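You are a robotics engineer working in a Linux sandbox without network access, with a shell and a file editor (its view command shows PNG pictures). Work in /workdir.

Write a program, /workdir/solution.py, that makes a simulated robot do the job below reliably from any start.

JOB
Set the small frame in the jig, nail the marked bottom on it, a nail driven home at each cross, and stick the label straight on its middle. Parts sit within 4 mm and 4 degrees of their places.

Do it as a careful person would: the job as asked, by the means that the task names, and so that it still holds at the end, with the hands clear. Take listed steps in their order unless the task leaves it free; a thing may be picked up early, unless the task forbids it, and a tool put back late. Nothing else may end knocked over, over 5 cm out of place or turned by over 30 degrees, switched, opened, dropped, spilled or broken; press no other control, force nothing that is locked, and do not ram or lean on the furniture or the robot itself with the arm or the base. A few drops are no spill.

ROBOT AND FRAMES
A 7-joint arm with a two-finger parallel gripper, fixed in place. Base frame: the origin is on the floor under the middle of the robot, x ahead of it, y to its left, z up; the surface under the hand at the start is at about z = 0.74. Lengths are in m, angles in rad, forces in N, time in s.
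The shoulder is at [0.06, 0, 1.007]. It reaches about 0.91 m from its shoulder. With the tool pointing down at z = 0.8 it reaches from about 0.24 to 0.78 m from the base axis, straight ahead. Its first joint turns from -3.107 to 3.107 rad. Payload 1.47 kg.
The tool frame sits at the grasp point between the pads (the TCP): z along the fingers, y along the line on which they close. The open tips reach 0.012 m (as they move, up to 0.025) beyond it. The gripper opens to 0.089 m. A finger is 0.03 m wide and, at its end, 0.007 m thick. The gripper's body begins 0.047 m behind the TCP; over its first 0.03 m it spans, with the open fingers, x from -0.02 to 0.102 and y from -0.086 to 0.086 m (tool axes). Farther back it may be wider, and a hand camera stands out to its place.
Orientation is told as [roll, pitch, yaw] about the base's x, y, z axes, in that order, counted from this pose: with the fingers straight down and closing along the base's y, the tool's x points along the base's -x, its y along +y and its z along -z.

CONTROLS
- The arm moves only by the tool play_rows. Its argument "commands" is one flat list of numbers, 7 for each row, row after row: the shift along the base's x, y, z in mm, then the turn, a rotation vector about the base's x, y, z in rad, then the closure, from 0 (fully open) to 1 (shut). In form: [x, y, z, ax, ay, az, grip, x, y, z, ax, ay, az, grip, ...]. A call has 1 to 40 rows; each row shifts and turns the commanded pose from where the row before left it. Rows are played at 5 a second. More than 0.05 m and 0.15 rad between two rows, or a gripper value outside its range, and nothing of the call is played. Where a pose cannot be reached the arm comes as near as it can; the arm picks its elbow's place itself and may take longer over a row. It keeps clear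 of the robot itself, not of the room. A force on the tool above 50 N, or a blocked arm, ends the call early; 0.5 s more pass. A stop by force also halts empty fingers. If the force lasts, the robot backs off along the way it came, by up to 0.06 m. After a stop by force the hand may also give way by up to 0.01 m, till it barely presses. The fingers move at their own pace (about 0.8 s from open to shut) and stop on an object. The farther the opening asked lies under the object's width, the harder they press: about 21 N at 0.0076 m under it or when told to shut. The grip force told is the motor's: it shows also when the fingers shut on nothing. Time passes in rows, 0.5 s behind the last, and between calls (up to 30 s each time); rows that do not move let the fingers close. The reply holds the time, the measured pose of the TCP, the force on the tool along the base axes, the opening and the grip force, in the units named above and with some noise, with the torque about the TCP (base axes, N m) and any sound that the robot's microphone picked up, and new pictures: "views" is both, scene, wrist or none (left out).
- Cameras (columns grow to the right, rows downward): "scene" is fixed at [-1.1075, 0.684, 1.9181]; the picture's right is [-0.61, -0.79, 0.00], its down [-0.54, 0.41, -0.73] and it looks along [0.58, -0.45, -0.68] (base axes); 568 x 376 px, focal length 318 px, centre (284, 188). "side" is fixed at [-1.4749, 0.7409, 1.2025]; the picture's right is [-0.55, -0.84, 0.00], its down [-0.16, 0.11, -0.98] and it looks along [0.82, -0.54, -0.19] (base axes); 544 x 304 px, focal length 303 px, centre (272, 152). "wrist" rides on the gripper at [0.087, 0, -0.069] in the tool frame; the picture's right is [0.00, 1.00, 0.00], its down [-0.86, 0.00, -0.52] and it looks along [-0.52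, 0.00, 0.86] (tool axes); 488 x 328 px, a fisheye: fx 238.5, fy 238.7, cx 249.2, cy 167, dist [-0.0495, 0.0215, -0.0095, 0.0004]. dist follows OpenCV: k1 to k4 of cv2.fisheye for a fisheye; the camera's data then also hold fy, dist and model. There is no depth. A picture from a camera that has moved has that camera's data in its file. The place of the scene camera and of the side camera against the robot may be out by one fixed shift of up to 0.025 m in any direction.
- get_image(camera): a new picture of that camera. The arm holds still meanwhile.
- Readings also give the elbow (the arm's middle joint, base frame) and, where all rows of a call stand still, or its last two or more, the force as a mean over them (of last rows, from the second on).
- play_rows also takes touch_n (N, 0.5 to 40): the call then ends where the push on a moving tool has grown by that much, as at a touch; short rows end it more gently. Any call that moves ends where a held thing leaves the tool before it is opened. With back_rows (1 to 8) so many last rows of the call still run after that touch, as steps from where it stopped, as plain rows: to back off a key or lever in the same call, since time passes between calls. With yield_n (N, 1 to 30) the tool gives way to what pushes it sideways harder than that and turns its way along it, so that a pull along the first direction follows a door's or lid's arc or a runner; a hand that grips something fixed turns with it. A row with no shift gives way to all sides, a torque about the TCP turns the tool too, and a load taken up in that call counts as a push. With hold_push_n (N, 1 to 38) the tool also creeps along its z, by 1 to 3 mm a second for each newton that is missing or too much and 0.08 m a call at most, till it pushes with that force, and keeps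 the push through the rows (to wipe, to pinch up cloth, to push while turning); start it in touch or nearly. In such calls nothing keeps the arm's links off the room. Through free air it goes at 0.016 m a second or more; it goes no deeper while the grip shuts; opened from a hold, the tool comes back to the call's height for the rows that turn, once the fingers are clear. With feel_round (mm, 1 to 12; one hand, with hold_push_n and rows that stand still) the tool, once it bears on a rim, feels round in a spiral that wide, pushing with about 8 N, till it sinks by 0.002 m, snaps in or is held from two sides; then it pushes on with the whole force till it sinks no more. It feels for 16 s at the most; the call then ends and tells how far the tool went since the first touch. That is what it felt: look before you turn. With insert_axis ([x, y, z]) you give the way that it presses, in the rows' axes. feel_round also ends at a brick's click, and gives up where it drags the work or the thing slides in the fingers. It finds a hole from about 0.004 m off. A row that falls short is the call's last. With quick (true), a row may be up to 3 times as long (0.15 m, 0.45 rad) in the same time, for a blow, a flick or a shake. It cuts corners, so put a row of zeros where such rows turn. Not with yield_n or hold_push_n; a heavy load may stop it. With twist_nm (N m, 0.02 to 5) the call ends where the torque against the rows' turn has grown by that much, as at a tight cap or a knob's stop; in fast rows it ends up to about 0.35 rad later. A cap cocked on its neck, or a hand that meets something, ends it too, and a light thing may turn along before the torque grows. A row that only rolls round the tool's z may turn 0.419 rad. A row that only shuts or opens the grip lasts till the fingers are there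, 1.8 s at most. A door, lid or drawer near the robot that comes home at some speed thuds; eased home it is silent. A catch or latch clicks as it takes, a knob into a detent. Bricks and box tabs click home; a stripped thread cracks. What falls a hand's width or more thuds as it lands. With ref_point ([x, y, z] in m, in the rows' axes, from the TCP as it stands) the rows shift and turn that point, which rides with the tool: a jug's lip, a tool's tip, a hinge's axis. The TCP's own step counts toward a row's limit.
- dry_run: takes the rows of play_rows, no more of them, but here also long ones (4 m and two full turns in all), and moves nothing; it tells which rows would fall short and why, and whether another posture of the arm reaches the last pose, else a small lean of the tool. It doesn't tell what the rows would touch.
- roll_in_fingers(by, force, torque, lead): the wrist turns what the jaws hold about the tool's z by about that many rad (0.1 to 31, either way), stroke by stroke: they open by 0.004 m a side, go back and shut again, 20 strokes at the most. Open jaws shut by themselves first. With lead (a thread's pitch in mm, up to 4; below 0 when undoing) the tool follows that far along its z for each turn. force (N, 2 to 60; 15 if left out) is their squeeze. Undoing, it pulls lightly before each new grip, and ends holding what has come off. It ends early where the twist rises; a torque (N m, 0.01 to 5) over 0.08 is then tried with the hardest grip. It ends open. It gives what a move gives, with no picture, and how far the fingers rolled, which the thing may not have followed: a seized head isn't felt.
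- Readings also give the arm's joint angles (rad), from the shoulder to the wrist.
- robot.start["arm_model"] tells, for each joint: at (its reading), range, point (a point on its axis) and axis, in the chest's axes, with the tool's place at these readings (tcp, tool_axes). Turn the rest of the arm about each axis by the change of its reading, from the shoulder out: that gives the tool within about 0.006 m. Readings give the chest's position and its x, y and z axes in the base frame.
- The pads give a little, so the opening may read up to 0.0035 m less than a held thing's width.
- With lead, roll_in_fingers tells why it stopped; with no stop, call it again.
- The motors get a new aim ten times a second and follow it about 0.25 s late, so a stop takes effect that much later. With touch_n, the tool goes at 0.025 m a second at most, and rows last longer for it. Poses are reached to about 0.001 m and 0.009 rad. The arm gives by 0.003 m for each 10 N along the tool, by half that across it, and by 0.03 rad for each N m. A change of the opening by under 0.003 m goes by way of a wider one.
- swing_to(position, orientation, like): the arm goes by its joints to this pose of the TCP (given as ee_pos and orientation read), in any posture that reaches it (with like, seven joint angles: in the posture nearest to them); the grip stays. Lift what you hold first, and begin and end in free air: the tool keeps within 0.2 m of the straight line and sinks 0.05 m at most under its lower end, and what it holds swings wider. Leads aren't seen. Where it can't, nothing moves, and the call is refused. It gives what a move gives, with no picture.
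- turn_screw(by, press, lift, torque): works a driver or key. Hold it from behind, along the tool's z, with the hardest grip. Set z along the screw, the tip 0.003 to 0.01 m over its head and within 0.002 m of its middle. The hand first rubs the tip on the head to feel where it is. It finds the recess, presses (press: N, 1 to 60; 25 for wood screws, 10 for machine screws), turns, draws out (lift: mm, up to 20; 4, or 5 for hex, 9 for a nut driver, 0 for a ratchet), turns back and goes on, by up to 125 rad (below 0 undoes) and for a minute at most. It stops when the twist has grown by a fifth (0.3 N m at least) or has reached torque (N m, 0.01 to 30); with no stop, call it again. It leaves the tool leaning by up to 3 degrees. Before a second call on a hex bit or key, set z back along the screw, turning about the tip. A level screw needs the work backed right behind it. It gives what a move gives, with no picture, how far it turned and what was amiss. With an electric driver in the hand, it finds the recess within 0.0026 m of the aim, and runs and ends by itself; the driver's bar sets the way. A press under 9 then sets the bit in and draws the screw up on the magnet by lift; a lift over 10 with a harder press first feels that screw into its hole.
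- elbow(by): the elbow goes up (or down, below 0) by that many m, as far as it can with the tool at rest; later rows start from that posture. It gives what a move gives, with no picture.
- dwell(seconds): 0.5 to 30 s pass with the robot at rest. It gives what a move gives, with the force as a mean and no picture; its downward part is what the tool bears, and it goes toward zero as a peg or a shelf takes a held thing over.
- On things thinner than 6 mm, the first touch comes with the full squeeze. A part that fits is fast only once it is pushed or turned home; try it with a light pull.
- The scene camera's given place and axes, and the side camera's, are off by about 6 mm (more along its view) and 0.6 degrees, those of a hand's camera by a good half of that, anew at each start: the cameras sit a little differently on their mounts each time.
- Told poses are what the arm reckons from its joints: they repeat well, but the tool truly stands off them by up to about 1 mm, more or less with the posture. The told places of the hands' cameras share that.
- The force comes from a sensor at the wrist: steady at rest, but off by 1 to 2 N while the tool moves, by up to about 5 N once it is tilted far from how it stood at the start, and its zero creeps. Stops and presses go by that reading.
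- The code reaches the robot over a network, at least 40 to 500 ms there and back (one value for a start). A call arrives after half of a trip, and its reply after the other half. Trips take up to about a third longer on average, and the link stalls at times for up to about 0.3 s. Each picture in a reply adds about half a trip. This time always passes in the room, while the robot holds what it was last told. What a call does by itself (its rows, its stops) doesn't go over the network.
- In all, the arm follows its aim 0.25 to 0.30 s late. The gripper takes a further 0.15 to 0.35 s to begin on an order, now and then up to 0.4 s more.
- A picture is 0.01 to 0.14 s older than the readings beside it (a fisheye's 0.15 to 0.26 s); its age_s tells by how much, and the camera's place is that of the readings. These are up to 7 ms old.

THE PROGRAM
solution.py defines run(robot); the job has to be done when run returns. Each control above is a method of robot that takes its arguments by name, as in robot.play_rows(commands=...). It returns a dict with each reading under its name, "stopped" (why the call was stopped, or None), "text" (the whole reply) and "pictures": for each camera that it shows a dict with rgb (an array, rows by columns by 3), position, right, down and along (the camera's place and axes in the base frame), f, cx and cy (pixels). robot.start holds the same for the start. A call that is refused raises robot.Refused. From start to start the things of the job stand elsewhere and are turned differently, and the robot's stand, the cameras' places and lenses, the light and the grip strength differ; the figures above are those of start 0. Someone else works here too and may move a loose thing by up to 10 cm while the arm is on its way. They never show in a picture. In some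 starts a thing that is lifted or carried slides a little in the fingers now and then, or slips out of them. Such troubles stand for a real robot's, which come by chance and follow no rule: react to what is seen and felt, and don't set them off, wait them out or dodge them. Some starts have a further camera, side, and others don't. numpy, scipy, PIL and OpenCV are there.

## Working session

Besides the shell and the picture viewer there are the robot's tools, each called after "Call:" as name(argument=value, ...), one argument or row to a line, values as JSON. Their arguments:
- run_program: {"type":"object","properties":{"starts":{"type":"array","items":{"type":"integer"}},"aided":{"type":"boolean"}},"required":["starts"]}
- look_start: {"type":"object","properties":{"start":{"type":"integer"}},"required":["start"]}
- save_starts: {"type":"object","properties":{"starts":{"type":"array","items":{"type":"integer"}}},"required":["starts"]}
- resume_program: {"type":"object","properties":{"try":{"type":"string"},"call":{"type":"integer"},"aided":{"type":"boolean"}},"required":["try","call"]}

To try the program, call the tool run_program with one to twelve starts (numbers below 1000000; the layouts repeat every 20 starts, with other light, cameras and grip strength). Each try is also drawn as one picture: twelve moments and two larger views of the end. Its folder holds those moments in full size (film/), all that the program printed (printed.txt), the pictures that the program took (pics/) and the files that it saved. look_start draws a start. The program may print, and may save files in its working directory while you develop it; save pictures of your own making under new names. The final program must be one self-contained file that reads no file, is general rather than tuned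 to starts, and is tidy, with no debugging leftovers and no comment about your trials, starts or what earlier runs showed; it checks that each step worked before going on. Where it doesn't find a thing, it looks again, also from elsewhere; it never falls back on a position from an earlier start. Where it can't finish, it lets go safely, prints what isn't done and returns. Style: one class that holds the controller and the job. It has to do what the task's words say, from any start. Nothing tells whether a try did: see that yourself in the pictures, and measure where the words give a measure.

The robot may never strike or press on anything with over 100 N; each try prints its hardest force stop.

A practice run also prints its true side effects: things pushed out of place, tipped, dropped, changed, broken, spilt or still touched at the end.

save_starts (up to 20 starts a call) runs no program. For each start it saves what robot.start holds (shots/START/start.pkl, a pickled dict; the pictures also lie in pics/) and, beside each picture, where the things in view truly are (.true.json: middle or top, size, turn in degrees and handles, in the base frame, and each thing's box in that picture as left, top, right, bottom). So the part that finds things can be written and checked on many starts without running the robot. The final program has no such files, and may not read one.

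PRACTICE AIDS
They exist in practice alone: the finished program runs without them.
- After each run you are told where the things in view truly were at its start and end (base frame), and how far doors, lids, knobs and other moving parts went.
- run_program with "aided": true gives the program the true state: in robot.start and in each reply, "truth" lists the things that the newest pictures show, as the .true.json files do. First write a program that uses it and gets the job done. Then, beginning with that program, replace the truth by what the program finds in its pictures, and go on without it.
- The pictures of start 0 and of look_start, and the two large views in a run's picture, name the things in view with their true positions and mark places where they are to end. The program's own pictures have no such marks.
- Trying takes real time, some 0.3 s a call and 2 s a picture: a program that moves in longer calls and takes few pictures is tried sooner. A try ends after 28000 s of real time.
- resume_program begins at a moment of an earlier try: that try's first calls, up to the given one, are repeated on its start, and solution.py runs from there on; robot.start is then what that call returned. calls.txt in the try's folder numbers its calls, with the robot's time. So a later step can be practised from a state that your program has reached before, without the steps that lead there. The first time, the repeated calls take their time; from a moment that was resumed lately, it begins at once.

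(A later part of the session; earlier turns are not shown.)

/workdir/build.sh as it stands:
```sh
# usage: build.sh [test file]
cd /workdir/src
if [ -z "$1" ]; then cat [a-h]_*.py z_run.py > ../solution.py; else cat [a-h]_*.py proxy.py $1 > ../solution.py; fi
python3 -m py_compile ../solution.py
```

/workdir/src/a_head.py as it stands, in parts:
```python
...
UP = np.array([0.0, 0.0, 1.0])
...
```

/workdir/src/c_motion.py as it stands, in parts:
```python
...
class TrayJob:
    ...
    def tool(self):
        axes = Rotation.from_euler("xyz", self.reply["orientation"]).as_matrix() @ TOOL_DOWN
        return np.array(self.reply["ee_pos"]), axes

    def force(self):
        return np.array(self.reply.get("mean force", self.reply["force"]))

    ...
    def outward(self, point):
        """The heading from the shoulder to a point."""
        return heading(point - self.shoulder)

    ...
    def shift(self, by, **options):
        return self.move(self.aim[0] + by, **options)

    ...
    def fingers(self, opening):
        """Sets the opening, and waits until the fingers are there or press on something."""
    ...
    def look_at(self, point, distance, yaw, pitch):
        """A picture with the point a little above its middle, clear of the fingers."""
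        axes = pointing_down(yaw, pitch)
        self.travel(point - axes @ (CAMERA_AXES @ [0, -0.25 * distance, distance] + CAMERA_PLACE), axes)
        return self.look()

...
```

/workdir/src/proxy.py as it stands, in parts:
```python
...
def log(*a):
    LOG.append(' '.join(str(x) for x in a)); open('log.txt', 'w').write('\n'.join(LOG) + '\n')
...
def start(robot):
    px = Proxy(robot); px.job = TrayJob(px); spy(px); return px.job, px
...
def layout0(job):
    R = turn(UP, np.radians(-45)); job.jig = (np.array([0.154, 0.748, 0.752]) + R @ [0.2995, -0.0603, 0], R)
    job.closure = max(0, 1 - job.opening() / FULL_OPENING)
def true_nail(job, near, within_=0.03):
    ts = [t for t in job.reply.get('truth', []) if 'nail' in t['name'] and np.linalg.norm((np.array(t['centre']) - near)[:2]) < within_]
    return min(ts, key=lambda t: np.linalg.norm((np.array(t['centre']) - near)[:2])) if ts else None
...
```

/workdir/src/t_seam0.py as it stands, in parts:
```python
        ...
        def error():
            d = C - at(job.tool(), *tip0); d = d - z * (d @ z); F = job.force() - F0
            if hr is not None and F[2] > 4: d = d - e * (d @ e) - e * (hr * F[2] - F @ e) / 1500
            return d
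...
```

```bash
cd /workdir && cat src/d_parts.py src/e_nails.py src/proxy.py
```

```text
    # The frame

    def is_seated(self, pose, height):
        """Whether a part lies square and level in the jig, with its top this high over the plate."""
        position, axes = relative(self.jig, pose)
        return (np.all(np.abs(position - [0, 0, height]) < [0.0025, 0.003, 0.003])
                and np.linalg.norm(turn_between(np.eye(3), axes)) < 0.025)

    def set_frame(self):
        frame = self.locate(FRAME)
        for _ in range(5):
            held = self.take_frame(frame)
            if held is not None:
                self.lower_frame(held)
            self.fingers(0.03)
            self.shift(0.07 * UP)
            self.fingers(0)
            frame = (self.locate(FRAME, frame[0]) if held is None
                     else self.locate(FRAME, self.jig[0], JIG.height))
            if self.is_seated(frame, FRAME.height):
                return
        raise Trouble("the frame does not sit in the jig")

    def take_frame(self, frame):
        """Lifts the frame by its near wall. Returns the tool's pose in the frame's, or None."""
        hold = (np.array([0, -0.055, FINGERTIP - 0.025]), pointing_down(0))
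        self.fingers(0.04)
        position, axes = combine(frame, hold)
        self.travel(position + 0.05 * UP, axes)
        if not self.still_lies(FRAME, frame):
            return None
        if not self.move(position, step=0.005, touch_n=4, rest=2):
            return None
        self.fingers(0)
        if not 0.008 < self.opening() < 0.016:
            return None
        grip = relative(self.tool(), frame)
        self.move(np.r_[self.aim[0][:2], self.jig[0][2] + STOP_HEIGHT + 0.06], step=0.02)
        self.move(*self.carrying((at(self.jig, 0, -0.006, STOP_HEIGHT + 0.066), self.jig[1]), grip),
                  step=0.025, rest=3)
        if self.opening() < 0.008:
            return None
        view = self.look()
        fits = [fit([view], FRAME, combine(self.tool(), (grip[0] + [0, 0, slid], grip[1])), "xyzuvw",
                    (12, 8, 5, 3, 2, 1.5)) for slid in (0, 0.006, 0.012, 0.018)]
        return relative(self.tool(), max(fits, key=lambda found: found[1])[0])

    @staticmethod
    def carrying(pose, grip):
        """The tool's pose that gives a held part this pose."""
        axes = pose[1] @ grip[1].T
        return pose[0] - axes @ grip[0], axes

    def lower_frame(self, grip):
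        """Dips one end between the stops, feels for the stop there, levels and lowers the frame."""
        along, away, _ = self.jig[1].T
        corner = np.array([FRAME.boxes[0][1], 0, -FRAME.height])
        grip = (at(grip, *corner), grip[1])
        start = at(self.jig, POCKET[0] - 0.005, -0.006, STOP_HEIGHT)
        tilted = self.jig[1] @ turn([0, 1, 0], 0.07)
        self.settle(*self.carrying((start + 0.008 * UP, tilted), grip))
        self.touch(-0.014 * UP, 3, 0.002)
        self.touch(0.009 * along, 1.5, 0.0005)
        corner = combine(self.tool(), grip)[0] - 0.001 * along
        self.aim = self.tool()
        self.move(*self.carrying((corner, self.jig[1]), grip), step=0.002)
        self.touch(-0.02 * UP, 4, 0.003)
        self.touch(0.012 * away, 3)
        self.shift(-0.001 * away)
        self.touch(-0.032 * UP, 5, 0.002)

    # The bottom

    def lay_bottom(self):
        bottom = self.locate(BOTTOM)
        for _ in range(3):
            laid = self.carry_bottom(bottom)
            self.stand_upright(self.outward(self.aim[0]))
            self.fingers(0)
            bottom = (self.locate(BOTTOM, self.jig[0], 0.013) if laid
                      else self.locate(BOTTOM, bottom[0]))
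            if np.linalg.norm(within(self.jig, bottom[0])[:2]) < 0.05:
                return self.square_bottom(bottom)
        raise Trouble("the bottom could not be brought to the jig")

    def carry_bottom(self, bottom):
        """Takes the bottom by its near edge and lets it down on the frame, far edge first."""
        width, thickness, depth = 2 * BOTTOM.boxes[0][3], -BOTTOM.boxes[0][4], 0.025

        def holding(edge, yaw, dip):
            axes = pointing_along(yaw, dip, 1)
            return edge + (depth - FINGERTIP) * axes[:, 2], axes

        yaw = heading(bottom[1][:, 1])
        joints = np.array([self.outward(bottom[0]) + 0.2, 0.1, 0.2, 2.1, -1.5, 0.8, 0.45])
        self.stand_upright(self.outward(bottom[0]))
        self.swing((at(bottom, 0, -0.13, 0.21), pointing_along(yaw, 0.5, 1)), joints)
        self.fingers(0.022)
        edge = at(bottom, 0, -width / 2, -thickness / 2)
        position, axes = holding(edge + 0.004 * UP, yaw, 0.3)
        self.move(position - 0.045 * level(yaw) + 0.08 * UP, axes, rest=2)
        if not self.still_lies(BOTTOM, bottom):
            return False
        self.settle(position - 0.045 * level(yaw))
        if self.move(position, step=0.005, touch_n=3):
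            self.move(*holding(edge + width * np.sin(0.13) * UP, yaw, 0.13), step=0.003)
            self.fingers(0)
        if not 0.003 < self.opening() < 0.01:
            self.fingers(0.022)
            self.move(position - 0.045 * level(yaw), step=0.01)
            self.shift(0.12 * UP)
            return False

        yaw, dip = heading(self.jig[1][:, 1]), 0.7
        rim = at(self.jig, 0, POCKET[1] - 0.024, FRAME.height)
        slope = pointing_along(yaw, dip, 1)
        near = rim - width * slope[:, 2] + thickness / 2 * np.cross(slope[:, 2], slope[:, 0]) * -1
        self.shift(0.05 * UP, step=0.01)
        self.move(*holding(np.r_[self.aim[0][:2], near[2] + 0.035], yaw, dip), step=0.02)
        self.move(*holding(near + 0.03 * UP, yaw, dip), step=0.025, rest=2)
        if self.opening() < 0.003:
            return False
        self.touch(-0.04 * UP, 1.5, 0.002)
        self.let_down(rim, yaw, dip, width, depth)
        return True

    def let_down(self, rim, yaw, dip, width, depth):
        """With the far edge on the rim, lowers the near edge on the lower finger and draws it out."""
        axes = pointing_along(yaw, dip, 1)
        under = -np.sin(dip) * level(yaw) - np.cos(dip) * UP
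        start = self.tool()[0]
        self.aim = self.tool()

        def near_edge(angle):
            return width * (np.sin(angle) * UP - np.cos(angle) * level(yaw))

        opening = 0.034
        self.fingers(opening)
        base = start - near_edge(dip) - (opening - 0.006) / 2 * under
        self.follow([(base + near_edge(angle), axes) for angle in np.linspace(dip - 0.12, -0.03, 8)],
                    step=0.004)
        self.shift(-0.035 * level(yaw), step=0.005)
        self.shift(0.1 * UP)

    def square_bottom(self, bottom):
        """Pushes the bottom off an end stop and against the far stop, and feels that it lies flat."""
        along, away, _ = self.jig[1].T
        axes = pointing_down(heading(away))
        top = FRAME.height - BOTTOM.boxes[0][4]
        for _ in range(4):
            x, y, _ = within(self.jig, bottom[0])
            if abs(x) > 0.002:
                side = np.sign(x)
                self.travel(at(self.jig, x + side * 0.125, y, STOP_HEIGHT + 0.0015 + FINGERTIP), axes, 0.11)
                self.touch(-side * along * (abs(x) + 0.0125), 6, 0.002)
                self.shift(0.003 * side * along + 0.02 * UP)
            self.travel(at(self.jig, 0, y - 0.088, top - 0.008 + FINGERTIP), axes, 0.11)
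            self.touch((0.02 - y) * away, 5, 0.002)
            self.shift(-0.005 * away)
            heights = [self.feel_height(at(self.jig, x, 0, top), axes) for x in (-0.08, 0.08)]
            bottom = self.locate(BOTTOM, self.jig[0], 0.013)
            if self.is_seated(bottom, top) and np.ptp(heights) < 0.0018:
                self.bottom = (np.r_[bottom[0][:2], np.mean(heights)], turn(UP, heading(bottom[1][:, 0])))
                return
        raise Trouble("the bottom does not lie square on the frame")

    # The nails

    def nail_bottom(self):
        self.find_nails()
        for x, y in CROSSES:
            axes = pointing_down(heading(self.bottom[1][:, 0]))
            cross = at(self.bottom, x, y)
            self.fingers(0)
            cross[2] = self.feel_height(at(self.bottom, x, 0.9 * y), axes)
            lean = -np.sign(y) * self.bottom[1][:, 1]
            self.take_nail(axes)
            self.stand_nail(cross, axes, lean)
            self.start_nail(cross, axes)
            self.drive_home(cross, axes, lean)

    def find_nails(self):
        """Finds the block, and for each nail in it the middle of its hole and its head."""
        block = self.locate(BLOCK)
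        views = [self.look_at(at(block, z=0.01), 0.17, self.outward(block[0]) + side, 0.1)
                 for side in (-1.2, 1.2)]
        self.block = fit(views, BLOCK, block, "xyzw", (3, 2, 1.5))[0]
        self.nails = []
        for x, y in HOLES:
            plane = (at(self.block, x, y, NAIL_LENGTH - HOLE_DEPTH), self.block[1])
            maps = [top_view([view], plane, 0.007, 0.00025) for view in views]
            grey = np.min([np.median(colours @ WARM) - colours @ WARM for colours, _, _ in maps], axis=0)
            grey = cv2.GaussianBlur(grey, (0, 0), 2)
            if grey.max() > 0.12:
                head = np.average(maps[0][2], (0, 1), np.dstack([np.maximum(grey - 0.6 * grey.max(), 0)] * 3))
                self.nails.append((at(self.block, x, y, -HOLE_DEPTH / 2), head))

    def take_nail(self, axes):
        hole, head = self.nails.pop(0)
        pitch = (hole - head) @ axes[:, 0] / (head - hole)[2]
        axes = axes @ turn([0, 1, 0], pitch)
        position = hole + axes[:, 2] * (HOLE_DEPTH / 2 - 0.0035 - 0.015 * abs(pitch) - HOLE_DEPTH - FINGERTIP + 0.001)
        self.fingers(0.012)
        self.travel(position + 0.025 * UP, axes, height=0.11)
        self.settle(position)
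        self.fingers(0)
        self.shift(-0.015 * axes[:, 2], step=0.005)

    def fingertip(self):
        return at(self.tool(), z=FINGERTIP)

    def creep_to(self, point, axis):
        """Brings the fingertips to a point in free air, to a fraction of a millimetre along an axis."""
        for _ in range(12):
            miss = point - self.fingertip()
            if abs(miss @ axis) < 0.00045 and np.linalg.norm(miss) < 0.0012:
                return
            self.shift(np.clip(0.5 * miss, -0.0004, 0.0004), rest=2)

    def stand_nail(self, cross, axes, lean):
        """Leans the nail on one finger, with its point on the cross, and shuts the fingers over it."""
        slanted = turn(np.cross(UP, lean), 0.2) @ axes
        down = slanted[:, 2]
        self.travel(cross - (FINGERTIP + NAIL_LENGTH) * down, slanted, height=0.11)
        self.settle(cross - (FINGERTIP + NAIL_LENGTH) * down)
        self.zero = self.force()
        self.touch(0.02 * down)
        for depth in (0.001, 0.0003):
            self.fingers(0.008)
            tip = cross - (NAIL_LENGTH - depth) * down
            self.aim = self.tool()
            self.move(tip - (FINGERTIP - 0.001) * down, step=0.003, rest=2)
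            self.creep_to(tip, down)
            self.fingers(0)
            if self.opening() < 0.0015:
                return

    def bear(self, point, force):
        """One step toward pushing with this force, with the fingertips in line with a point."""
        down = self.aim[1][:, 2]
        miss = point - self.fingertip()
        more = (force + (self.force() - self.zero) @ down) / STIFFNESS
        by = 0.6 * (miss - down * (miss @ down)) + more * (down - SAG * level(self.outward(point)))
        return self.shift(by, step=0.002, rest=2)

    def start_nail(self, cross, axes):
        """Rights the nail under the fingertips and presses it in until it stands firmly."""
        self.bear(cross, 4)
        rotation = turn_between(self.aim[1], axes)
        self.follow([(cross + turn(rotation, k / 4) @ (self.aim[0] - cross), turn(rotation, k / 4) @ self.aim[1])
                     for k in range(1, 5)], rest=2)
        for force in [4, 6, 8, 10, 12, 14, 16, 18] + [20] * 12:
            self.bear(cross, force)
            if self.fingertip()[2] - cross[2] < NAIL_LENGTH - 0.005:
                break
        self.bear(cross, 0)
        self.aim = self.tool()
        self.shift(0.004 * UP)

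    def drive_home(self, cross, axes, lean):
        point = cross + 0.0035 * lean
        self.settle(np.r_[point[:2], self.aim[0][2]], axes)
        self.touch(-0.012 * UP)
        for force in [10, 20, 30] + [40] * 20:
            self.bear(point, force)
            if self.fingertip()[2] - cross[2] < 0.0004:
                break
        self.bear(point, 20)
        self.bear(point, 0)
        self.aim = self.tool()
        self.shift(0.03 * UP)


# ---- development only
import sys, pickle
np.set_printoptions(precision=4, suppress=True, linewidth=170)
LOG = []
def log(*a):
    LOG.append(' '.join(str(x) for x in a)); open('log.txt', 'w').write('\n'.join(LOG) + '\n')
LOW = {'follow','move','shift','rest','settle','travel','fingers','run','look','swing','look_at','look_down_on','<listcomp>','call','main','<module>','load','do'}
class Proxy:
    def __init__(s, robot):
        s.r = robot; s.start = robot.start; s.Refused = robot.Refused; s.job = None; s.n = 0; s.last = ''
        if 'arm_model' not in s.start:
            s.start = dict(robot.dwell(seconds=0.5)); s.start['arm_model'] = pickle.load(open('/workdir/shots/0/start.pkl', 'rb'))['arm_model']
    def rel(s, p):
        j = s.job.jig if s.job is not None and s.job.jig is not None else (np.zeros(3), np.eye(3))
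        d = (np.array(p) - j[0] * [1, 1, 0]) @ j[1] * 1e3
        return f"({d[0]:.1f},{d[1]:.1f},{d[2]:.1f})", j
    def __getattr__(s, name):
        def call(**k):
            r = getattr(s.r, name)(**k); s.n += 1
            f = sys._getframe(1); who = []
            while f is not None and len(who) < 2:
                if f.f_code.co_name not in LOW and f.f_globals is globals(): who.append(f.f_code.co_name)
                f = f.f_back
            line = f"{s.n} {'<'.join(who)} "
            if 'ee_pos' in r:
                t, j = s.rel(r['ee_pos']); F = np.array(r.get('mean force', r['force'])) @ j[1]
                line += f"t{r['time_s']:.0f} T{t} F({F[0]:.1f},{F[1]:.1f},{F[2]:.1f}) w{r['gripper_width']*1e3:.1f} g{r['finger_force']:.0f}"
                if name == 'swing_to' or r['stopped']: line += f" q{np.round(r['joint angles'],2)} {(r['stopped'] or '')[:130]}"
                if r.get('heard'): line += f" HEARD {r['heard']}"
                for t in r.get('truth', []):
                    if 'nail' in t['name'] and np.linalg.norm(np.array(t['centre']) - r['ee_pos']) < 0.06 and t['centre'][2] > 0.78: line += f" n{s.rel(t['centre'])[0]}t{t['tilt']}z{t['foot_top_z'][0]}"
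            else:
                line += name + ' ' + (r.get('text', '')[:300].replace('\n', '|') if name == 'dry_run' else '')
                for t in r.get('truth', []):
                    if any(n in t['name'] for n in SHOW) and not ('nail' in t['name'] and abs(t['centre'][2] - 0.774) < 0.002):
                        j = s.rel(t['centre']); line += f" | {t['name'].split()[-1]}{j[0]} y{t['yaw']-np.degrees(heading(j[1][1][:,0])):.0f} t{t['tilt']}"
            log(line)
            return r
        return call
SHOW = ['frame', 'bottom', 'nail', 'paper']
def pose_text(px, pose):
    t, j = px.rel(pose[0]); return f"{t} y{np.degrees(heading(pose[1][:,0])-heading(j[1][:,0])):.1f} t{np.degrees(np.arccos(min(1,pose[1][2,2]))):.1f}"
def spy(px):
    g = globals(); fit0, search0 = g['fit'], g['search']
    def fit1(views, part, *a, **k):
        r = fit0(views, part, *a, **k); log(f"   fit {part.name} {pose_text(px, r[0])} share {r[1]:.2f}", '' if r[2] is None else r[2] * 1e3); return r
    def search1(views, part, *a, **k):
        r = search0(views, part, *a, **k); log(f"   search {part.name}", r and pose_text(px, r)); return r
    g['fit'], g['search'] = fit1, search1
def start(robot):
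    px = Proxy(robot); px.job = TrayJob(px); spy(px); return px.job, px
def true_layout(job, robot):
    tr = {t['name']: t for t in robot.start['truth']}
    for t in robot.get_image(camera='scene')['truth']: tr[t['name']] = t
    b = tr['marked bottom']; R = turn(UP, np.radians(b['yaw']))
    job.jig = (np.r_[b['centre'][:2], 0.752] + R @ [0.2995, -0.0603, 0], R)
    return tr
def layout0(job):
    R = turn(UP, np.radians(-45)); job.jig = (np.array([0.154, 0.748, 0.752]) + R @ [0.2995, -0.0603, 0], R)
    job.closure = max(0, 1 - job.opening() / FULL_OPENING)
def true_nail(job, near, within_=0.03):
    ts = [t for t in job.reply.get('truth', []) if 'nail' in t['name'] and np.linalg.norm((np.array(t['centre']) - near)[:2]) < within_]
    return min(ts, key=lambda t: np.linalg.norm((np.array(t['centre']) - near)[:2])) if ts else None
def fine(job, p, tol=0.00025):
    job.move(p, rest=2)
    for k in range(12):
        e = p - job.tool()[0]
        if abs(e[2]) < tol and np.linalg.norm(e) < 0.0012: break
        job.shift(e * 0.8, rest=1)
    job.aim = (p, job.aim[1])
def keep(job):
    pickle.dump({k: v for k, v in vars(job).items() if k not in ('robot', 'reply')} | {'joints': job.reply['joint angles']}, open('state.pkl', 'wb'))
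def restore(robot):
    import glob
    job, px = start(robot); here = job.tool()[0]
    for f in sorted(glob.glob('/workdir/runs/*/state.pkl'), reverse=True):
        s = pickle.load(open(f, 'rb'))
        if np.abs(np.array(s.pop('joints')) - robot.start['joint angles']).max() < 0.0015: vars(job).update(s); return job, px
    raise RuntimeError('no state')
```

```bash
cd /workdir && cat src/t_seam.py src/t_seam0.py dev/seam.sh dev/l.sh dev/logs.sh; cat src/t_nails.py; ls runs | tail -20; cat start0/pics/000_scene.true.json 2>/dev/null | head -50; cat dev/labtest2.py
```

```text
CASES = [(0,0.3,None,5e-4),(0,0.45,None,5e-4),(0,0.6,None,5e-4),(0,-0.3,None,5e-4),(0,0.3,0.25,5e-4),(0,0.15,0.25,5e-4)]
def run(robot):
    job, px = restore(robot); out = []; B = job.bottom; u, v = B[1][:, 0], B[1][:, 1]
    blk = (at(job.jig, 0.2453, -0.025, 0.018), job.jig[1])
    for (x, y), (hx, hy), (th, pit, hr, step) in zip(CROSSES, HOLES, CASES):
        C = at(B, x, y); C[2] = 0.804; e = v; rad = level(job.outward(C)); s = f"RES th{th} pit{pit} hr{hr}: "
        R = pointing_down(heading(u)) @ turn([0, 1, 0], pit); z0 = R.T @ -UP
        exit0 = np.array([np.sign(z0[0]) * min(0.011, 0.04 * abs(pit)), 0, FINGERTIP])
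        L = 0.0145 - (0.015 - abs(exit0[0])) * abs(np.sin(pit)); tip0 = exit0 + (0.0256 - L) * z0
        job.fingers(0.012); P = at(blk, hx, hy, -0.009) - R @ tip0
        job.travel(P + UP * 0.025, R, height=0.11); job.settle(P); job.fingers(0); g = job.reply['finger_force']
        job.shift(UP * 0.015, step=0.005)
        R = turn(np.cross(UP, -e), th) @ R; z = R @ z0; P = C - R @ tip0
        if not job.travel(P - z * 0.01, R, height=0.11): out.append(s + 'lost'); continue
        job.settle(P - z * 0.008); F0 = job.force(); job.follow([], rest=2, views='wrist'); job.touch(z * 0.012)
        d0 = (at(job.tool(), *tip0) - C) @ z; s += f"slid{-d0*1e3:.1f}"
        def depth(): return (L + (at(job.tool(), *tip0) - C) @ z) * z0[2]
        def error():
            d = C - at(job.tool(), *tip0); d = d - z * (d @ z); F = job.force() - F0
            if hr is not None and F[2] > 4: d = d - e * (d @ e) - e * (hr * F[2] - F @ e) / 1500
            return d
        for k in range(14):
            job.shift(0.7 * error() + z * 0.0015 - rad * 0.0004 * (0 < job.force()[2] < 7), rest=2)
            if depth() > 0.0145: break
        last = ''
        for k in range(30):
            job.shift(0.5 * error() + z * step, rest=2); F = job.force() - F0
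            if f"{depth()*1e3:.1f}" != last or F[2] > Fl + 0.5: s += f" {depth()*1e3:.1f}:{F[2]:.1f}"
            last = f"{depth()*1e3:.1f}"; Fl = F[2]
            if true_nail(job, C)['foot_top_z'][0] < 0.8025 - th * 0.004: s += ' BIT'; break
            if depth() > 0.022 or F[2] > 13.5: break
        t = true_nail(job, C)
        out.append(s + (f" H{F@e:.1f},{F@u:.1f} t{t['tilt']} {t['foot_top_z']} g{g:.0f}" if t else ''))
        job.aim = job.tool(); job.fingers(0.02); job.shift(UP * 0.04)
    for o in out: log(o)
def run(robot):
    job, px = restore(robot); out = []; B = job.bottom; u, v = B[1][:, 0], B[1][:, 1]
    blk = (at(job.jig, 0.2453, -0.025, 0.018), job.jig[1])
    for (x, y), (hx, hy), (th, pit, hr, step) in zip(CROSSES, HOLES, CASES):
        C = at(B, x, y); C[2] = 0.804; e = v; rad = level(job.outward(C)); s = f"RES th{th} pit{pit} hr{hr}: "
        R = pointing_down(heading(u)) @ turn([0, 1, 0], pit); z0 = R.T @ -UP
        exit0 = np.array([np.sign(z0[0]) * min(0.011, 0.04 * abs(pit)), 0, FINGERTIP])
        L = 0.0145 - (0.015 - abs(exit0[0])) * abs(np.sin(pit)); tip0 = exit0 + (0.0256 - L) * z0
        job.fingers(0.012); P = at(blk, hx, hy, -0.009) - R @ tip0
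        job.travel(P + UP * 0.025, R, height=0.11); job.settle(P); job.fingers(0); g = job.reply['finger_force']
        job.shift(UP * 0.015, step=0.005)
        R = turn(np.cross(UP, -e), th) @ R; z = R @ z0; P = C - R @ tip0
        if not job.travel(P - z * 0.01, R, height=0.11): out.append(s + 'lost'); continue
        job.settle(P - z * 0.008); F0 = job.force(); job.follow([], rest=2, views='wrist'); job.touch(z * 0.012)
        d0 = (at(job.tool(), *tip0) - C) @ z; s += f"slid{-d0*1e3:.1f}"
        def depth(): return (L + (at(job.tool(), *tip0) - C) @ z) * z0[2]
        def error():
            d = C - at(job.tool(), *tip0); d = d - z * (d @ z); F = job.force() - F0
            if hr is not None and F[2] > 4: d = d - e * (d @ e) - e * (hr * F[2] - F @ e) / 1500
            return d
        for k in range(14):
            job.shift(0.7 * error() + z * 0.0015 - rad * 0.0004 * (0 < job.force()[2] < 7), rest=2)
            if depth() > 0.0145: break
        last = ''
        for k in range(30):
            job.shift(0.5 * error() + z * step, rest=2); F = job.force() - F0
            if f"{depth()*1e3:.1f}" != last or F[2] > Fl + 0.5: s += f" {depth()*1e3:.1f}:{F[2]:.1f}"
            last = f"{depth()*1e3:.1f}"; Fl = F[2]
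            if true_nail(job, C)['foot_top_z'][0] < 0.8025 - th * 0.004: s += ' BIT'; break
            if depth() > 0.022 or F[2] > 13.5: break
        t = true_nail(job, C)
        out.append(s + (f" H{F@e:.1f},{F@u:.1f} t{t['tilt']} {t['foot_top_z']} g{g:.0f}" if t else ''))
        job.aim = job.tool(); job.fingers(0.02); job.shift(UP * 0.04)
    for o in out: log(o)
seam () 
{ 
    ( echo "CASES = $1";
    cat src/t_seam0.py ) > src/t_seam.py;
    bash build.sh t_seam.py
}
ladder () 
{ 
    ( echo "CASES = $1";
    cat src/t_ladder0.py ) > src/t_ladder.py;
    bash build.sh t_ladder.py
}
# compact log of the last run; $1: extra grep -v pattern
bash /workdir/dev/logs.sh ${2:-1} | grep -v "find_jig\|survey${1:+\|$1}" | sed 's/ q\[.*\] stopped in row/ STOP/; s/: the force on the tool changed.*/ touch/; s/get_image//' | cut -c1-130
for D in $(ls -d /workdir/runs/* | tail -$1); do echo "=== $(basename $D)"; cat $D/log.txt; done
def run(robot):
    job, px = restore(robot)
    def spy_on(name):
        f = getattr(job, name)
        def g(*a):
            r = f(*a); job.follow([], rest=2, views='wrist'); 
            if name == 'find_nails': log('RES', [np.round(within(job.block, h)[:2] * 1e3 - within(job.block, o)[:2] * 1e3, 1).tolist() for o, h in job.nails])
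            return r
        setattr(job, name, g)
    for name in ('find_nails', 'take_nail', 'stand_nail', 'start_nail', 'drive_home'): spy_on(name)
    job.nail_bottom(); job.look_down_on(job.jig[0], 0.2)
064_start12
064_start2
064_start3
064_start4
064_start5
064_start6
064_start7
065_start260
066_start260
067_start260
068_start260
069_start260
070_start11
070_start12
070_start260
070_start5
071_start260
072_start260
073_start260
074_start260
Lc=np.array([0.323,0.493,0.804]); la=np.radians(-46.5); lv=rz(la)[:,1]; lu=rz(la)[:,0]
def run(robot):
    b=B(robot,None); b.brief=lambda *a:None; b.grip=1
    def rest(tag,n=4): b.play([[0,0,0,0,0,0,b.grip]]*n,views='wrist'); lab(b,f'{tag} t{b.last["time_s"]}')
    T=1.15; R=side(la+np.pi/2,T,-1); d=0.0105
    E=Lc+lv*0.030
    def pose(ph,up=0): return E-0.04*(lv*np.cos(ph)-Z*np.sin(ph))+Z*up-R[:,2]*(0.0232+d)
    b.go(pose(T,0.006),R,step=0.01); rest('above',10)
    for ph in (1.15,0.9,0.6,0.3,0.1):
        b.go(pose(ph),R,step=0.003); rest(f'ph{ph}')
    b.go(pose(0,-0.004),R,step=0.001,touch_n=3); rest('touch',10)
    b.fingers(gw(0.006),3); rest('open6')
    b.fingers(gw(0.010),3); rest('open10')
    p=b.p.copy()
    for s in (0.004,0.008,0.012,0.02,0.04):
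        b.go(p-R[:,2]*s,R,step=0.002); rest(f'back{s}')
    rest('wait',30)
```

View /workdir/start0/pics/000_wrist.png

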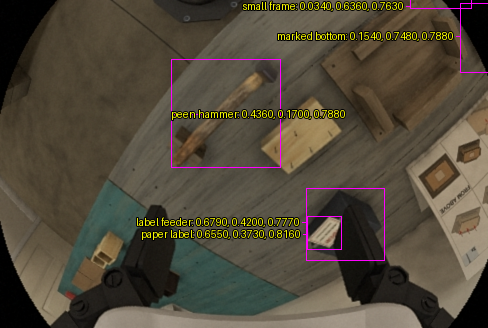

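```bash
cd /workdir && python3 - <<'E'
s=open('src/t_seam0.py').read()
s=s.replace("if true_nail(job, C)['foot_top_z'][0] < 0.8025 - th * 0.004: s += ' BIT'; break","t = true_nail(job, C)\n            if t is None: s += ' gone'; break\n            if t['foot_top_z'][0] < 0.8025 - th * 0.004: s += ' BIT'; break")
s=s.replace("job.shift(0.5 * error() + z * step, rest=2); F","job.shift(0.5 * error() + z * step, rest=2); F")
open('src/t_seam0.py','w').write(s)
E
tail -60 runs/074_start260/log.txt | cut -c1-150; ls runs/074_start260 runs/074_start260/pics
```

```text
14  t219 T(-78.6,55.0,843.6) F(-0.1,0.0,4.6) w3.1 g17 n(-81.5,55.7,817.0)t1z0.804
15  t220 T(-78.6,55.0,843.5) F(0.1,-0.0,5.9) w3.1 g17 n(-81.5,55.7,817.0)t1z0.804
16  t221 T(-79.0,55.7,843.4) F(0.2,-0.1,7.9) w3.1 g17 n(-81.5,55.7,817.0)t1z0.804
17  t222 T(-78.4,54.8,842.8) F(-0.2,0.3,8.8) w3.1 g17 n(-81.5,55.7,817.0)t2z0.804
18  t224 T(-79.0,55.0,841.6) F(0.2,0.2,9.2) w3.1 g17 n(-82.2,55.0,817.0)t2z0.804
19  t225 T(-79.0,55.0,841.6) F(-0.2,0.0,9.4) w3.1 g17 n(-82.2,55.0,817.0)t2z0.804
20  t226 T(-79.0,55.0,840.1) F(-0.3,0.4,8.8) w3.1 g17 n(-81.5,55.7,817.0)t2z0.804
21  t227 T(-78.9,55.0,840.0) F(-0.3,0.1,9.4) w3.1 g17 n(-81.5,55.7,817.0)t1z0.804
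22  t228 T(-78.9,55.0,840.0) F(-0.2,0.0,9.5) w3.1 g17 n(-81.5,55.7,817.0)t1z0.804
23  t229 T(-78.7,55.1,838.4) F(-0.3,0.2,8.7) w3.1 g17 n(-81.5,55.7,817.0)t1z0.804
24  t231 T(-78.6,55.0,838.4) F(-0.3,0.2,8.7) w3.1 g17 n(-81.5,55.7,817.0)t1z0.804
25  t232 T(-78.6,54.7,838.4) F(-0.6,1.5,9.1) w3.1 g17 n(-82.2,55.0,817.0)t2z0.804
26  t233 T(-78.3,54.8,837.7) F(-0.1,0.1,9.9) w3.1 g16 n(-81.5,55.7,816.0)t1z0.802
27  t235 T(-78.3,54.7,837.7) F(0.0,-0.1,0.2) w19.9 g0 n(-82.2,55.0,816.0)t1z0.803
28  t236 T(-78.3,54.7,837.8) F(0.0,-0.1,-0.1) w19.9 g0 n(-82.2,55.0,816.0)t1z0.803
29  t237 T(-76.8,51.8,869.3) F(-0.4,-0.2,-1.1) w19.9 g0 n(-82.2,55.0,816.0)t1z0.803
30  t238 T(-77.3,52.3,871.1) F(0.0,-0.2,-0.1) w12.1 g0 n(-82.2,55.0,816.0)t1z0.803
31  t239 T(-77.2,52.2,871.0) F(0.1,-0.2,-0.2) w12.1 g0 n(-82.2,55.0,816.0)t1z0.803
32  t242 T(243.5,-4.3,826.1) F(0.1,-0.1,-0.2) w12.1 g0
33  t243 T(243.5,-4.3,800.8) F(-0.2,-0.1,-0.2) w12.1 g0
34  t244 T(244.3,-5.4,802.0) F(-0.1,-0.0,-0.2) w12.1 g0
35  t246 T(244.3,-5.4,802.0) F(-0.0,-0.1,-0.2) w3.1 g18
36  t247 T(244.3,-5.4,802.0) F(0.0,-0.0,-0.2) w3.1 g17
37  t248 T(244.4,-5.6,817.4) F(-0.0,-0.3,-0.3) w3.1 g17
38  t250 T(-1.1,55.1,854.1) F(-0.1,-0.2,-0.0) w3.1 g17
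39  t252 T(-1.0,56.2,852.1) F(-0.0,-0.2,-0.2) w3.1 g18
40  t253 T(-1.0,56.2,852.1) F(0.1,-0.3,-0.1) w3.1 g17 n(-0.2,56.3,826.0)t3z0.813
41 touch t256 T(-1.2,56.0,843.0) F(0.0,0.1,0.4) w3.1 g17 q[ 1.25  0.76 -0.08  1.32 -0.38  1.26  2.12] stopped in row 12: the force on the tool changed
42 touch t257 T(-1.1,55.9,843.0) F(-0.2,-0.1,0.1) w3.1 g18 n(-0.2,56.3,817.0)t3z0.804
43  t258 T(-1.1,55.1,842.8) F(0.2,0.6,1.8) w3.1 g17 n(-0.2,54.9,817.0)t3z0.804
44  t259 T(-1.1,55.0,842.7) F(-0.4,0.5,5.0) w3.1 g17 n(-0.2,54.9,817.0)t3z0.804
45  t260 T(-1.1,55.0,842.6) F(-0.3,0.0,6.6) w3.1 g17 n(-0.2,54.9,817.0)t3z0.804
46  t261 T(-1.6,55.1,842.1) F(-0.5,-0.5,8.2) w3.1 g17 n(-0.9,55.6,817.0)t4z0.804
47  t263 T(-1.3,55.5,841.4) F(-0.6,-0.4,8.5) w3.1 g18 n(-0.9,55.6,817.0)t4z0.804
48  t264 T(-0.7,54.9,839.8) F(-0.7,0.8,8.3) w3.1 g17 n(-0.2,54.9,816.0)t3z0.802
49  t265 T(-0.6,55.1,839.7) F(-0.9,-0.5,9.2) w3.1 g17 n(0.5,55.6,815.0)t3z0.802
50  t267 T(-0.6,54.9,839.7) F(-0.0,-0.1,0.3) w19.9 g0 n(-0.2,54.9,816.0)t3z0.802
51  t268 T(-0.7,54.9,839.8) F(-0.2,-0.2,-0.2) w19.9 g0 n(-0.2,54.9,816.0)t3z0.802
52  t269 T(0.9,52.7,873.0) F(-0.1,-0.3,-0.1) w19.9 g0 n(-0.2,54.9,816.0)t3z0.802
53  t271 T(1.3,53.8,872.9) F(-0.1,-0.3,-0.2) w12.1 g0 n(-0.2,54.9,816.0)t3z0.802
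54  t272 T(1.0,53.8,874.0) F(-0.1,-0.4,-0.2) w12.1 g0 n(-0.2,54.9,816.0)t3z0.802
55  t275 T(281.8,-5.5,826.1) F(-0.2,-0.2,-0.4) w12.1 g0
56  t276 T(282.3,-5.4,800.8) F(-0.1,-0.1,-0.4) w12.1 g0
57  t277 T(282.3,-5.4,800.8) F(-0.1,-0.2,-0.2) w3.1 g17
58  t278 T(282.3,-5.4,800.8) F(-0.1,-0.2,-0.2) w3.1 g17
59  t280 T(282.3,-5.0,816.6) F(-0.1,-0.2,-0.3) w3.1 g17 n(287.5,-5.7,790.0)t1z0.777
60  t282 T(76.5,55.2,853.7) F(-0.2,-0.1,-0.1) w3.1 g18 n(81.1,55.4,828.0)t2z0.815
61  t283 T(76.3,55.3,851.2) F(-0.1,-0.2,-0.1) w3.1 g17 n(81.1,55.4,826.0)t2z0.812
62  t284 T(77.4,55.4,852.8) F(-0.1,-0.2,-0.2) w3.1 g17 n(82.5,55.4,827.0)t2z0.814
63  t285 T(77.4,55.4,852.8) F(-0.0,-0.1,-0.3) w3.1 g17
64 touch t289 T(76.9,55.7,843.1) F(-0.2,0.1,0.5) w3.1 g16 q[ 1.23  0.72 -0.14  1.44 -0.5   1.24  2.13] stopped in row 13: the force on the tool change
65 touch t290 T(76.9,55.7,843.1) F(-0.1,0.1,0.2) w3.1 g17
66  t291 T(76.9,55.7,843.0) F(-0.0,-0.3,2.0) w3.1 g17
67  t292 T(77.0,55.5,842.9) F(-0.6,-0.2,4.8) w3.1 g17
68  t293 T(77.0,55.6,842.8) F(-0.7,-0.2,6.2) w3.1 g17
69  t294 T(77.4,55.2,842.5) F(-0.4,-0.3,8.5) w3.1 g17
70  t296 T(76.7,55.1,841.3) F(0.0,-0.0,8.7) w3.1 g17
71  t297 T(76.6,55.0,840.3) F(-0.5,-0.1,9.1) w3.1 g17
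72  t298 T(76.9,55.2,838.0) F(-0.7,0.3,8.4) w3.1 g16
73  t299 T(76.8,55.2,838.0) F(-0.2,0.0,8.8) w3.1 g17
runs/074_start260:
calls.txt
film
film.png
log.txt
pics
printed.txt
solution.py

runs/074_start260/pics:
161_wrist.json
161_wrist.png
194_wrist.json
194_wrist.png
220_wrist.json
220_wrist.png
```

```bash
cd /workdir && . dev/seam.sh && seam "[(0,0.45,None,5e-4),(0,0.45,None,5e-4),(0,0.45,None,5e-4),(0,0.45,None,5e-4),(0,0.3,None,5e-4),(0,0.3,None,5e-4)]"
```

```text
(no output)
```

Call:
resume_program(
  try="070_start260",
  call=121,
  aided=true,
)

```text
start 260: the program ran to its end; ended at 466 s after 204 calls; force stops 0; side effects: none; picture: runs/075_start260/film.png
truly, at the start (base frame, m): small frame middle [0.034, 0.636, 0.763], turned -62.0 degrees; marked bottom middle [0.154, 0.748, 0.788], turned -45.0 degrees; paper label middle [0.655, 0.373, 0.816], turned -27.0 degrees; peen hammer middle [0.436, 0.17, 0.788], turned -45.0 degrees
truly, at the end (base frame, m): small frame middle [0.324, 0.494, 0.775], turned -45.0 degrees; marked bottom middle [0.319, 0.489, 0.801], turned -46.0 degrees; wire nail middle [0.285, 0.456, 0.816], turned -45.0 degrees; wire nail middle [0.35, 0.385, 0.805], turned 28.0 degrees; wire nail middle [0.36, 0.529, 0.816], turned -47.0 degrees; wire nail middle [0.416, 0.469, 0.816], turned -47.0 degrees; paper label middle [0.655, 0.373, 0.816], turned -27.0 degrees; peen hammer middle [0.436, 0.17, 0.788], turned -45.0 degrees; label feeder middle [0.679, 0.42, 0.777], turned -27.0 degrees; leaflet middle [0.48, 0.782, 0.873], turned -48.0 degrees
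```

```bash
cd /workdir && bash dev/logs.sh 1 | grep RES
```

```text
RES th0 pit0.45 hrNone: slid-0.2 15.8:8.6 17.0:8.4 17.1:9.5 19.3:7.9 19.4:8.3 19.6:9.2 21.4:9.0 21.4:9.8 21.4:11.2 21.4:12.7 21.4:14.3 H-1.8,1.1 t3 [0.804, 0.83] g17
RES th0 pit0.45 hrNone: slid0.5 15.5:8.8 15.9:9.8 BIT H0.2,0.1 t2 [0.802, 0.829] g17
RES th0 pit0.45 hrNone: slid0.5 15.4:9.3 17.2:8.1 17.2:9.5 18.3:9.0 18.4:9.5 19.4:9.3 20.3:9.5 21.6:9.2 BIT H-0.7,-0.4 t1 [0.802, 0.829] g17
RES th0 pit0.45 hrNone: slid-0.0 15.3:8.5 15.4:10.8 16.1:9.3 17.2:8.5 18.1:8.7 18.2:10.5 19.7:8.8 20.6:8.3 20.8:9.8 20.9:10.2 21.2:11.3 BIT H-1.4,-0.4 t1 [0.802, 0.829] g17
RES th0 pit0.3 hrNone: slid-0.7 15.3:9.2 15.4:10.6 16.5:10.5 17.1:10.8 BIT H0.6,-0.2 t2 [0.802, 0.829] g17
RES th0 pit0.3 hrNone: slid-0.2 14.8:8.7 16.2:8.4 16.4:8.5 17.1:8.7 17.9:8.7 18.4:8.9 19.2:9.0 20.0:8.5 20.8:8.3 21.4:8.4 22.2:8.7 H0.1,0.3 t2 [0.804, 0.83] g17
```

```bash
cd /workdir && . dev/seam.sh && seam "[(0,0.3,0.3,5e-4),(0,0.3,0.3,5e-4),(0,0.3,0.3,5e-4),(0,0.15,0.3,5e-4),(0,0.15,0.3,5e-4),(0,0.15,0.3,5e-4)]"
```

```text
(no output)
```

Call:
resume_program(
  try="070_start260",
  call=121,
  aided=true,
)

```text
start 260: the program ran to its end; ended at 433 s after 180 calls; force stops 0; side effects: none; picture: runs/076_start260/film.png
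truly, at the start (base frame, m): small frame middle [0.034, 0.636, 0.763], turned -62.0 degrees; marked bottom middle [0.154, 0.748, 0.788], turned -45.0 degrees; paper label middle [0.655, 0.373, 0.816], turned -27.0 degrees; peen hammer middle [0.436, 0.17, 0.788], turned -45.0 degrees
truly, at the end (base frame, m): small frame middle [0.323, 0.493, 0.775], turned -45.0 degrees; marked bottom middle [0.319, 0.488, 0.801], turned -45.0 degrees; wire nail middle [0.292, 0.445, 0.805], turned 34.0 degrees; wire nail middle [0.341, 0.394, 0.816], turned -45.0 degrees; wire nail middle [0.498, 0.364, 0.741], turned 124.0 degrees; wire nail middle [0.348, 0.528, 0.805], turned -91.0 degrees; wire nail middle [0.406, 0.469, 0.805], turned -82.0 degrees; paper label middle [0.655, 0.373, 0.816], turned -27.0 degrees; peen hammer middle [0.436, 0.17, 0.788], turned -45.0 degrees; label feeder middle [0.679, 0.42, 0.777], turned -27.0 degrees; leaflet middle [0.48, 0.782, 0.873], turned -48.0 degrees
```

```bash
cd /workdir && bash dev/logs.sh 1 | grep RES
```

```text
RES th0 pit0.3 hr0.3: lost
RES th0 pit0.3 hr0.3: slid0.4 15.1:9.5 15.8:10.2 16.1:10.7 16.3:10.9 17.5:10.6 BIT H3.1,-0.8 t3 [0.802, 0.829] g17
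RES th0 pit0.3 hr0.3: slid0.4 14.9:10.2 15.7:10.4 15.9:11.4 16.2:11.5 17.4:11.2 BIT H2.4,0.2 t3 [0.802, 0.829] g17
RES th0 pit0.15 hr0.3: slid0.3 14.9:8.2 16.1:8.6 17.0:8.8 17.8:9.2 17.9:9.4 18.7:8.8 19.5:8.9 20.1:9.4 20.4:9.5 21.3:9.1 21.9:9.0 22.0:9.2 H2.4,-1.4 t3 [0.804, 0.83] g17
RES th0 pit0.15 hr0.3: slid0.3 14.6:8.5 15.6:8.8 16.1:8.6 16.2:8.9 17.2:9.2 17.7:9.7 18.2:9.6 19.5:9.2 19.8:9.2 20.3:9.8 20.8:9.9 20.9:10.1 21.5:10.8 21.6:10.9 21.9:11.3 22.2:11.5 H1.8,0.3 t2 [0.804, 0.83] g17
RES th0 pit0.15 hr0.3: slid0.2 15.0:8.8 15.1:8.8 15.6:8.9 16.2:9.0 17.2:8.9 17.7:10.0 17.9:10.1 18.0:10.1 18.7:10.1 19.4:10.9 19.5:10.9 20.2:11.3 20.5:11.2 21.3:11.2 BIT H3.1,0.1 t3 [0.802, 0.829] g17
```

```bash
cd /workdir && cat > src/t_x.py <<'E'
def run(robot):
    job, px = start(robot); layout0(job)
    job.fingers(0)
    for p in ([0.498, 0.364, 0.741], [0.348, 0.528, 0.805]):
        job.look_at(np.array(p), 0.17, job.outward(np.array(p)), 0.3)
        for t in robot.get_image(camera='wrist')['truth']:
            if 'nail' in t['name']: log('RES', t)
E
bash build.sh t_x.py; tail -3 runs/076_start260/calls.txt | cut -c1-200
```

```text
299 431.5 s play_rows
300 432.5 s play_rows
301 433.3 s play_rows
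```

Call:
resume_program(
  try="076_start260",
  call=301,
  aided=true,
)

```text
start 260: the program ran to its end; ended at 447 s after 8 calls; force stops 2, the hardest at 50 N; side effects: none; picture: runs/077_start260/film.png
truly, at the start (base frame, m): small frame middle [0.034, 0.636, 0.763], turned -62.0 degrees; marked bottom middle [0.154, 0.748, 0.788], turned -45.0 degrees; paper label middle [0.655, 0.373, 0.816], turned -27.0 degrees; peen hammer middle [0.436, 0.17, 0.788], turned -45.0 degrees
truly, at the end (base frame, m): small frame middle [0.324, 0.494, 0.775], turned -45.0 degrees; marked bottom middle [0.325, 0.495, 0.801], turned -45.0 degrees; wire nail middle [0.313, 0.58, 0.805], turned -150.0 degrees; wire nail middle [0.523, 0.287, 0.774], turned -45.0 degrees; paper label middle [0.655, 0.373, 0.816], turned -27.0 degrees; peen hammer middle [0.436, 0.17, 0.788], turned -45.0 degrees; leaflet middle [0.48, 0.782, 0.873], turned -48.0 degrees; label feeder middle [0.679, 0.42, 0.777], turned -27.0 degrees
```

```bash
cd /workdir && bash dev/logs.sh 1 | grep RES | cut -c1-420; ls runs/077*/pics; cat dev/mont.py dev/crop.py
```

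```text
RES {'name': 'wire nail', 'centre': [0.465, 0.288, 0.774], 'size': [0.004, 0.004, 0.026], 'yaw': -45.0, 'tilt': 2, 'foot_top_z': [0.761, 0.787]}
RES {'name': 'wire nail', 'centre': [0.495, 0.258, 0.774], 'size': [0.004, 0.004, 0.026], 'yaw': -45.0, 'tilt': 2, 'foot_top_z': [0.761, 0.787]}
RES {'name': 'wire nail', 'centre': [0.523, 0.287, 0.774], 'size': [0.004, 0.004, 0.026], 'yaw': -45.0, 'tilt': 2, 'foot_top_z': [0.761, 0.787]}
RES {'name': 'wire nail', 'centre': [0.313, 0.58, 0.805], 'size': [0.004, 0.004, 0.026], 'yaw': -150.0, 'tilt': 88, 'foot_top_z': [0.802, 0.808]}
RES {'name': 'wire nail', 'centre': [0.523, 0.287, 0.774], 'size': [0.004, 0.004, 0.026], 'yaw': -45.0, 'tilt': 2, 'foot_top_z': [0.761, 0.787]}
350_wrist.json
350_wrist.png
351_wrist.json
351_wrist.png
353_wrist.json
353_wrist.png
354_wrist.json
354_wrist.png
import sys,pickle,numpy as np,cv2
def load(f):
    if f.endswith('.pkl'):
        r=pickle.load(open(f,'rb')); p=r['pictures']; 
        return cv2.cvtColor(np.ascontiguousarray((p.get('wrist') or list(p.values())[0])['rgb']),cv2.COLOR_RGB2BGR)
    return cv2.imread(f)
out=sys.argv[1]; cols=int(sys.argv[2]); sc=float(sys.argv[3]); fs=sys.argv[4:]
ims=[cv2.resize(load(f),None,fx=sc,fy=sc,interpolation=cv2.INTER_CUBIC) for f in fs]
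h=max(a.shape[0] for a in ims);w=max(a.shape[1] for a in ims)
M=np.zeros((h*((len(ims)+cols-1)//cols),w*cols,3),np.uint8)
for k,a in enumerate(ims):
    cv2.putText(a,fs[k].split('/')[-1],(2,12),0,0.45,(0,255,255),1)
    M[k//cols*h:k//cols*h+a.shape[0],k%cols*w:k%cols*w+a.shape[1]]=a
cv2.imwrite(out,M)
import sys,pickle,numpy as np,cv2
x0,y0,x1,y1,sc,cols=map(int,sys.argv[1:7]); fs=sys.argv[7:]
ims=[]
for f in fs:
    a=pickle.load(open(f,'rb'))['pictures']['wrist']['rgb'][y0:y1,x0:x1,::-1] if f.endswith('pkl') else cv2.imread(f)[y0:y1,x0:x1]
    a=cv2.resize(((a/255.)**0.75*255).astype(np.uint8),None,fx=sc,fy=sc,interpolation=cv2.INTER_CUBIC); cv2.putText(a,f.split('/')[-1],(2,12),0,0.45,(0,255,255),1); ims.append(a)
h,w=ims[0].shape[:2]; M=np.zeros((h*((len(ims)+cols-1)//cols),w*cols,3),np.uint8)
for k,a in enumerate(ims): M[k//cols*h:k//cols*h+h,k%cols*w:k%cols*w+w]=a
cv2.imwrite('/tmp/a.png',M)
```

```bash
cd /workdir && cut -c1-260 runs/077*/log.txt | grep -v RES; python3 dev/mont.py /tmp/a.png 2 1.5 runs/077*/pics/351_wrist.png runs/077*/pics/354_wrist.png; grep -n "lost\|left the" runs/076*/log.txt | cut -c1-250
```

```text
1  t440 T(-38.4,-30.6,884.7) F(-0.5,-0.1,-0.3) w0.0 g16
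2  t441 T(-38.4,-30.6,884.7) F(-0.5,-0.1,-0.3) w0.0 g17
3  t444 T(208.7,-30.6,825.0) F(-0.5,0.3,-0.3) w0.0 g16
4  get_image  | frame(0.3,0.9,775.0) y0 t0 | bottom(0.3,2.3,801.0) y0 t0 | label(319.9,149.4,816.0) y18 t0
5  t447 T(10.6,-18.4,888.4) F(-0.4,-0.0,-0.3) w0.0 g16
6  get_image  | frame(0.3,0.9,775.0) y0 t0 | bottom(0.3,2.3,801.0) y0 t0 | nail(-68.3,53.9,805.0) y-105 t88 | label(319.9,149.4,816.0) y18 t0
8:8  t210 T(41.3,28.7,852.2) F(-2.7,-1.6,-1.2) w0.0 g16 q[ 1.16  0.55 -0.07  1.64 -0.28  1.07  2.02] stopped in row 7: the held thing left the tool; the commanded pose is now the measured one HEARD thud
181:RES th0 pit0.3 hr0.3: lost
```

View /tmp/a.png

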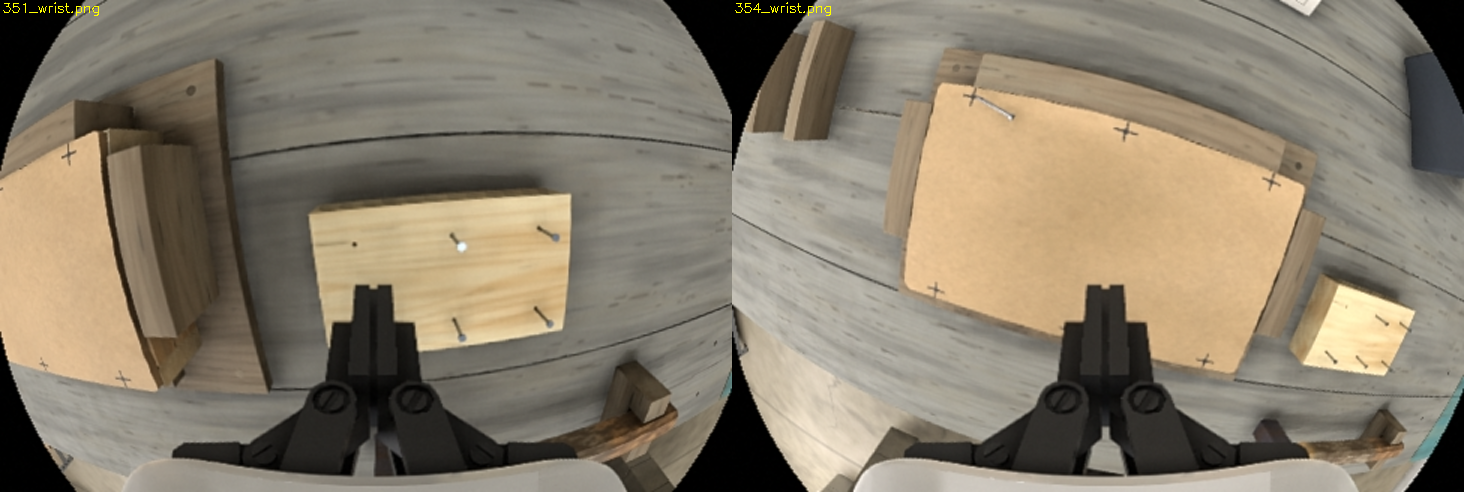

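```bash
cd /workdir && python3 - <<'E'
s=open('src/t_seam0.py').read()
s=s.replace("e = v; rad","e = -v; rad")
s=s.replace("""        job.aim = job.tool(); job.fingers(0.02)""","""        job.aim = job.tool(); job.shift(UP * 0.0005, rest=2); F = job.force() - F0; p0 = job.tool()[0]; s = f"RES     test {F[2]:.1f},{F@v:.1f}:"
        for k in range(5):
            job.shift(v * 0.001, rest=2); F = job.force() - F0; s += f" {(job.tool()[0]-p0)@v*1e3:.1f}>{F@v:.1f},{F[2]:.1f}"
        job.shift(-v * 0.005, rest=2); t = true_nail(job, C); out.append(s + (f" t{t['tilt']} {t['foot_top_z']}" if t else ''))
        job.aim = job.tool(); job.fingers(0.02)""")
open('src/t_seam0.py','w').write(s)
E
. dev/seam.sh && seam "[(0,0.3,0.35,5e-4),(0,0.3,0.35,5e-4),(0,0.3,0.35,5e-4),(0,0.3,0.45,5e-4),(0,0.3,0.45,5e-4),(0,0.0,None,5e-4)]"
```

```text
(no output)
```

Call:
resume_program(
  try="070_start260",
  call=121,
  aided=true,
)

```text
start 260: the program ran to its end; ended at 438 s after 182 calls; force stops 0; side effects: none; picture: runs/078_start260/film.png
truly, at the start (base frame, m): small frame middle [0.034, 0.636, 0.763], turned -62.0 degrees; marked bottom middle [0.154, 0.748, 0.788], turned -45.0 degrees; paper label middle [0.655, 0.373, 0.816], turned -27.0 degrees; peen hammer middle [0.436, 0.17, 0.788], turned -45.0 degrees
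truly, at the end (base frame, m): small frame middle [0.324, 0.494, 0.775], turned -45.0 degrees; marked bottom middle [0.325, 0.493, 0.801], turned -46.0 degrees; wire nail middle [0.464, 0.305, 0.771], turned 2.0 degrees; wire nail middle [0.349, 0.385, 0.805], turned 25.0 degrees; wire nail middle [0.356, 0.535, 0.805], turned -90.0 degrees; wire nail middle [0.435, 0.467, 0.805], turned 35.0 degrees; paper label middle [0.655, 0.373, 0.816], turned -27.0 degrees; peen hammer middle [0.436, 0.17, 0.788], turned -45.0 degrees; label feeder middle [0.679, 0.42, 0.777], turned -27.0 degrees; leaflet middle [0.48, 0.782, 0.873], turned -48.0 degrees
```

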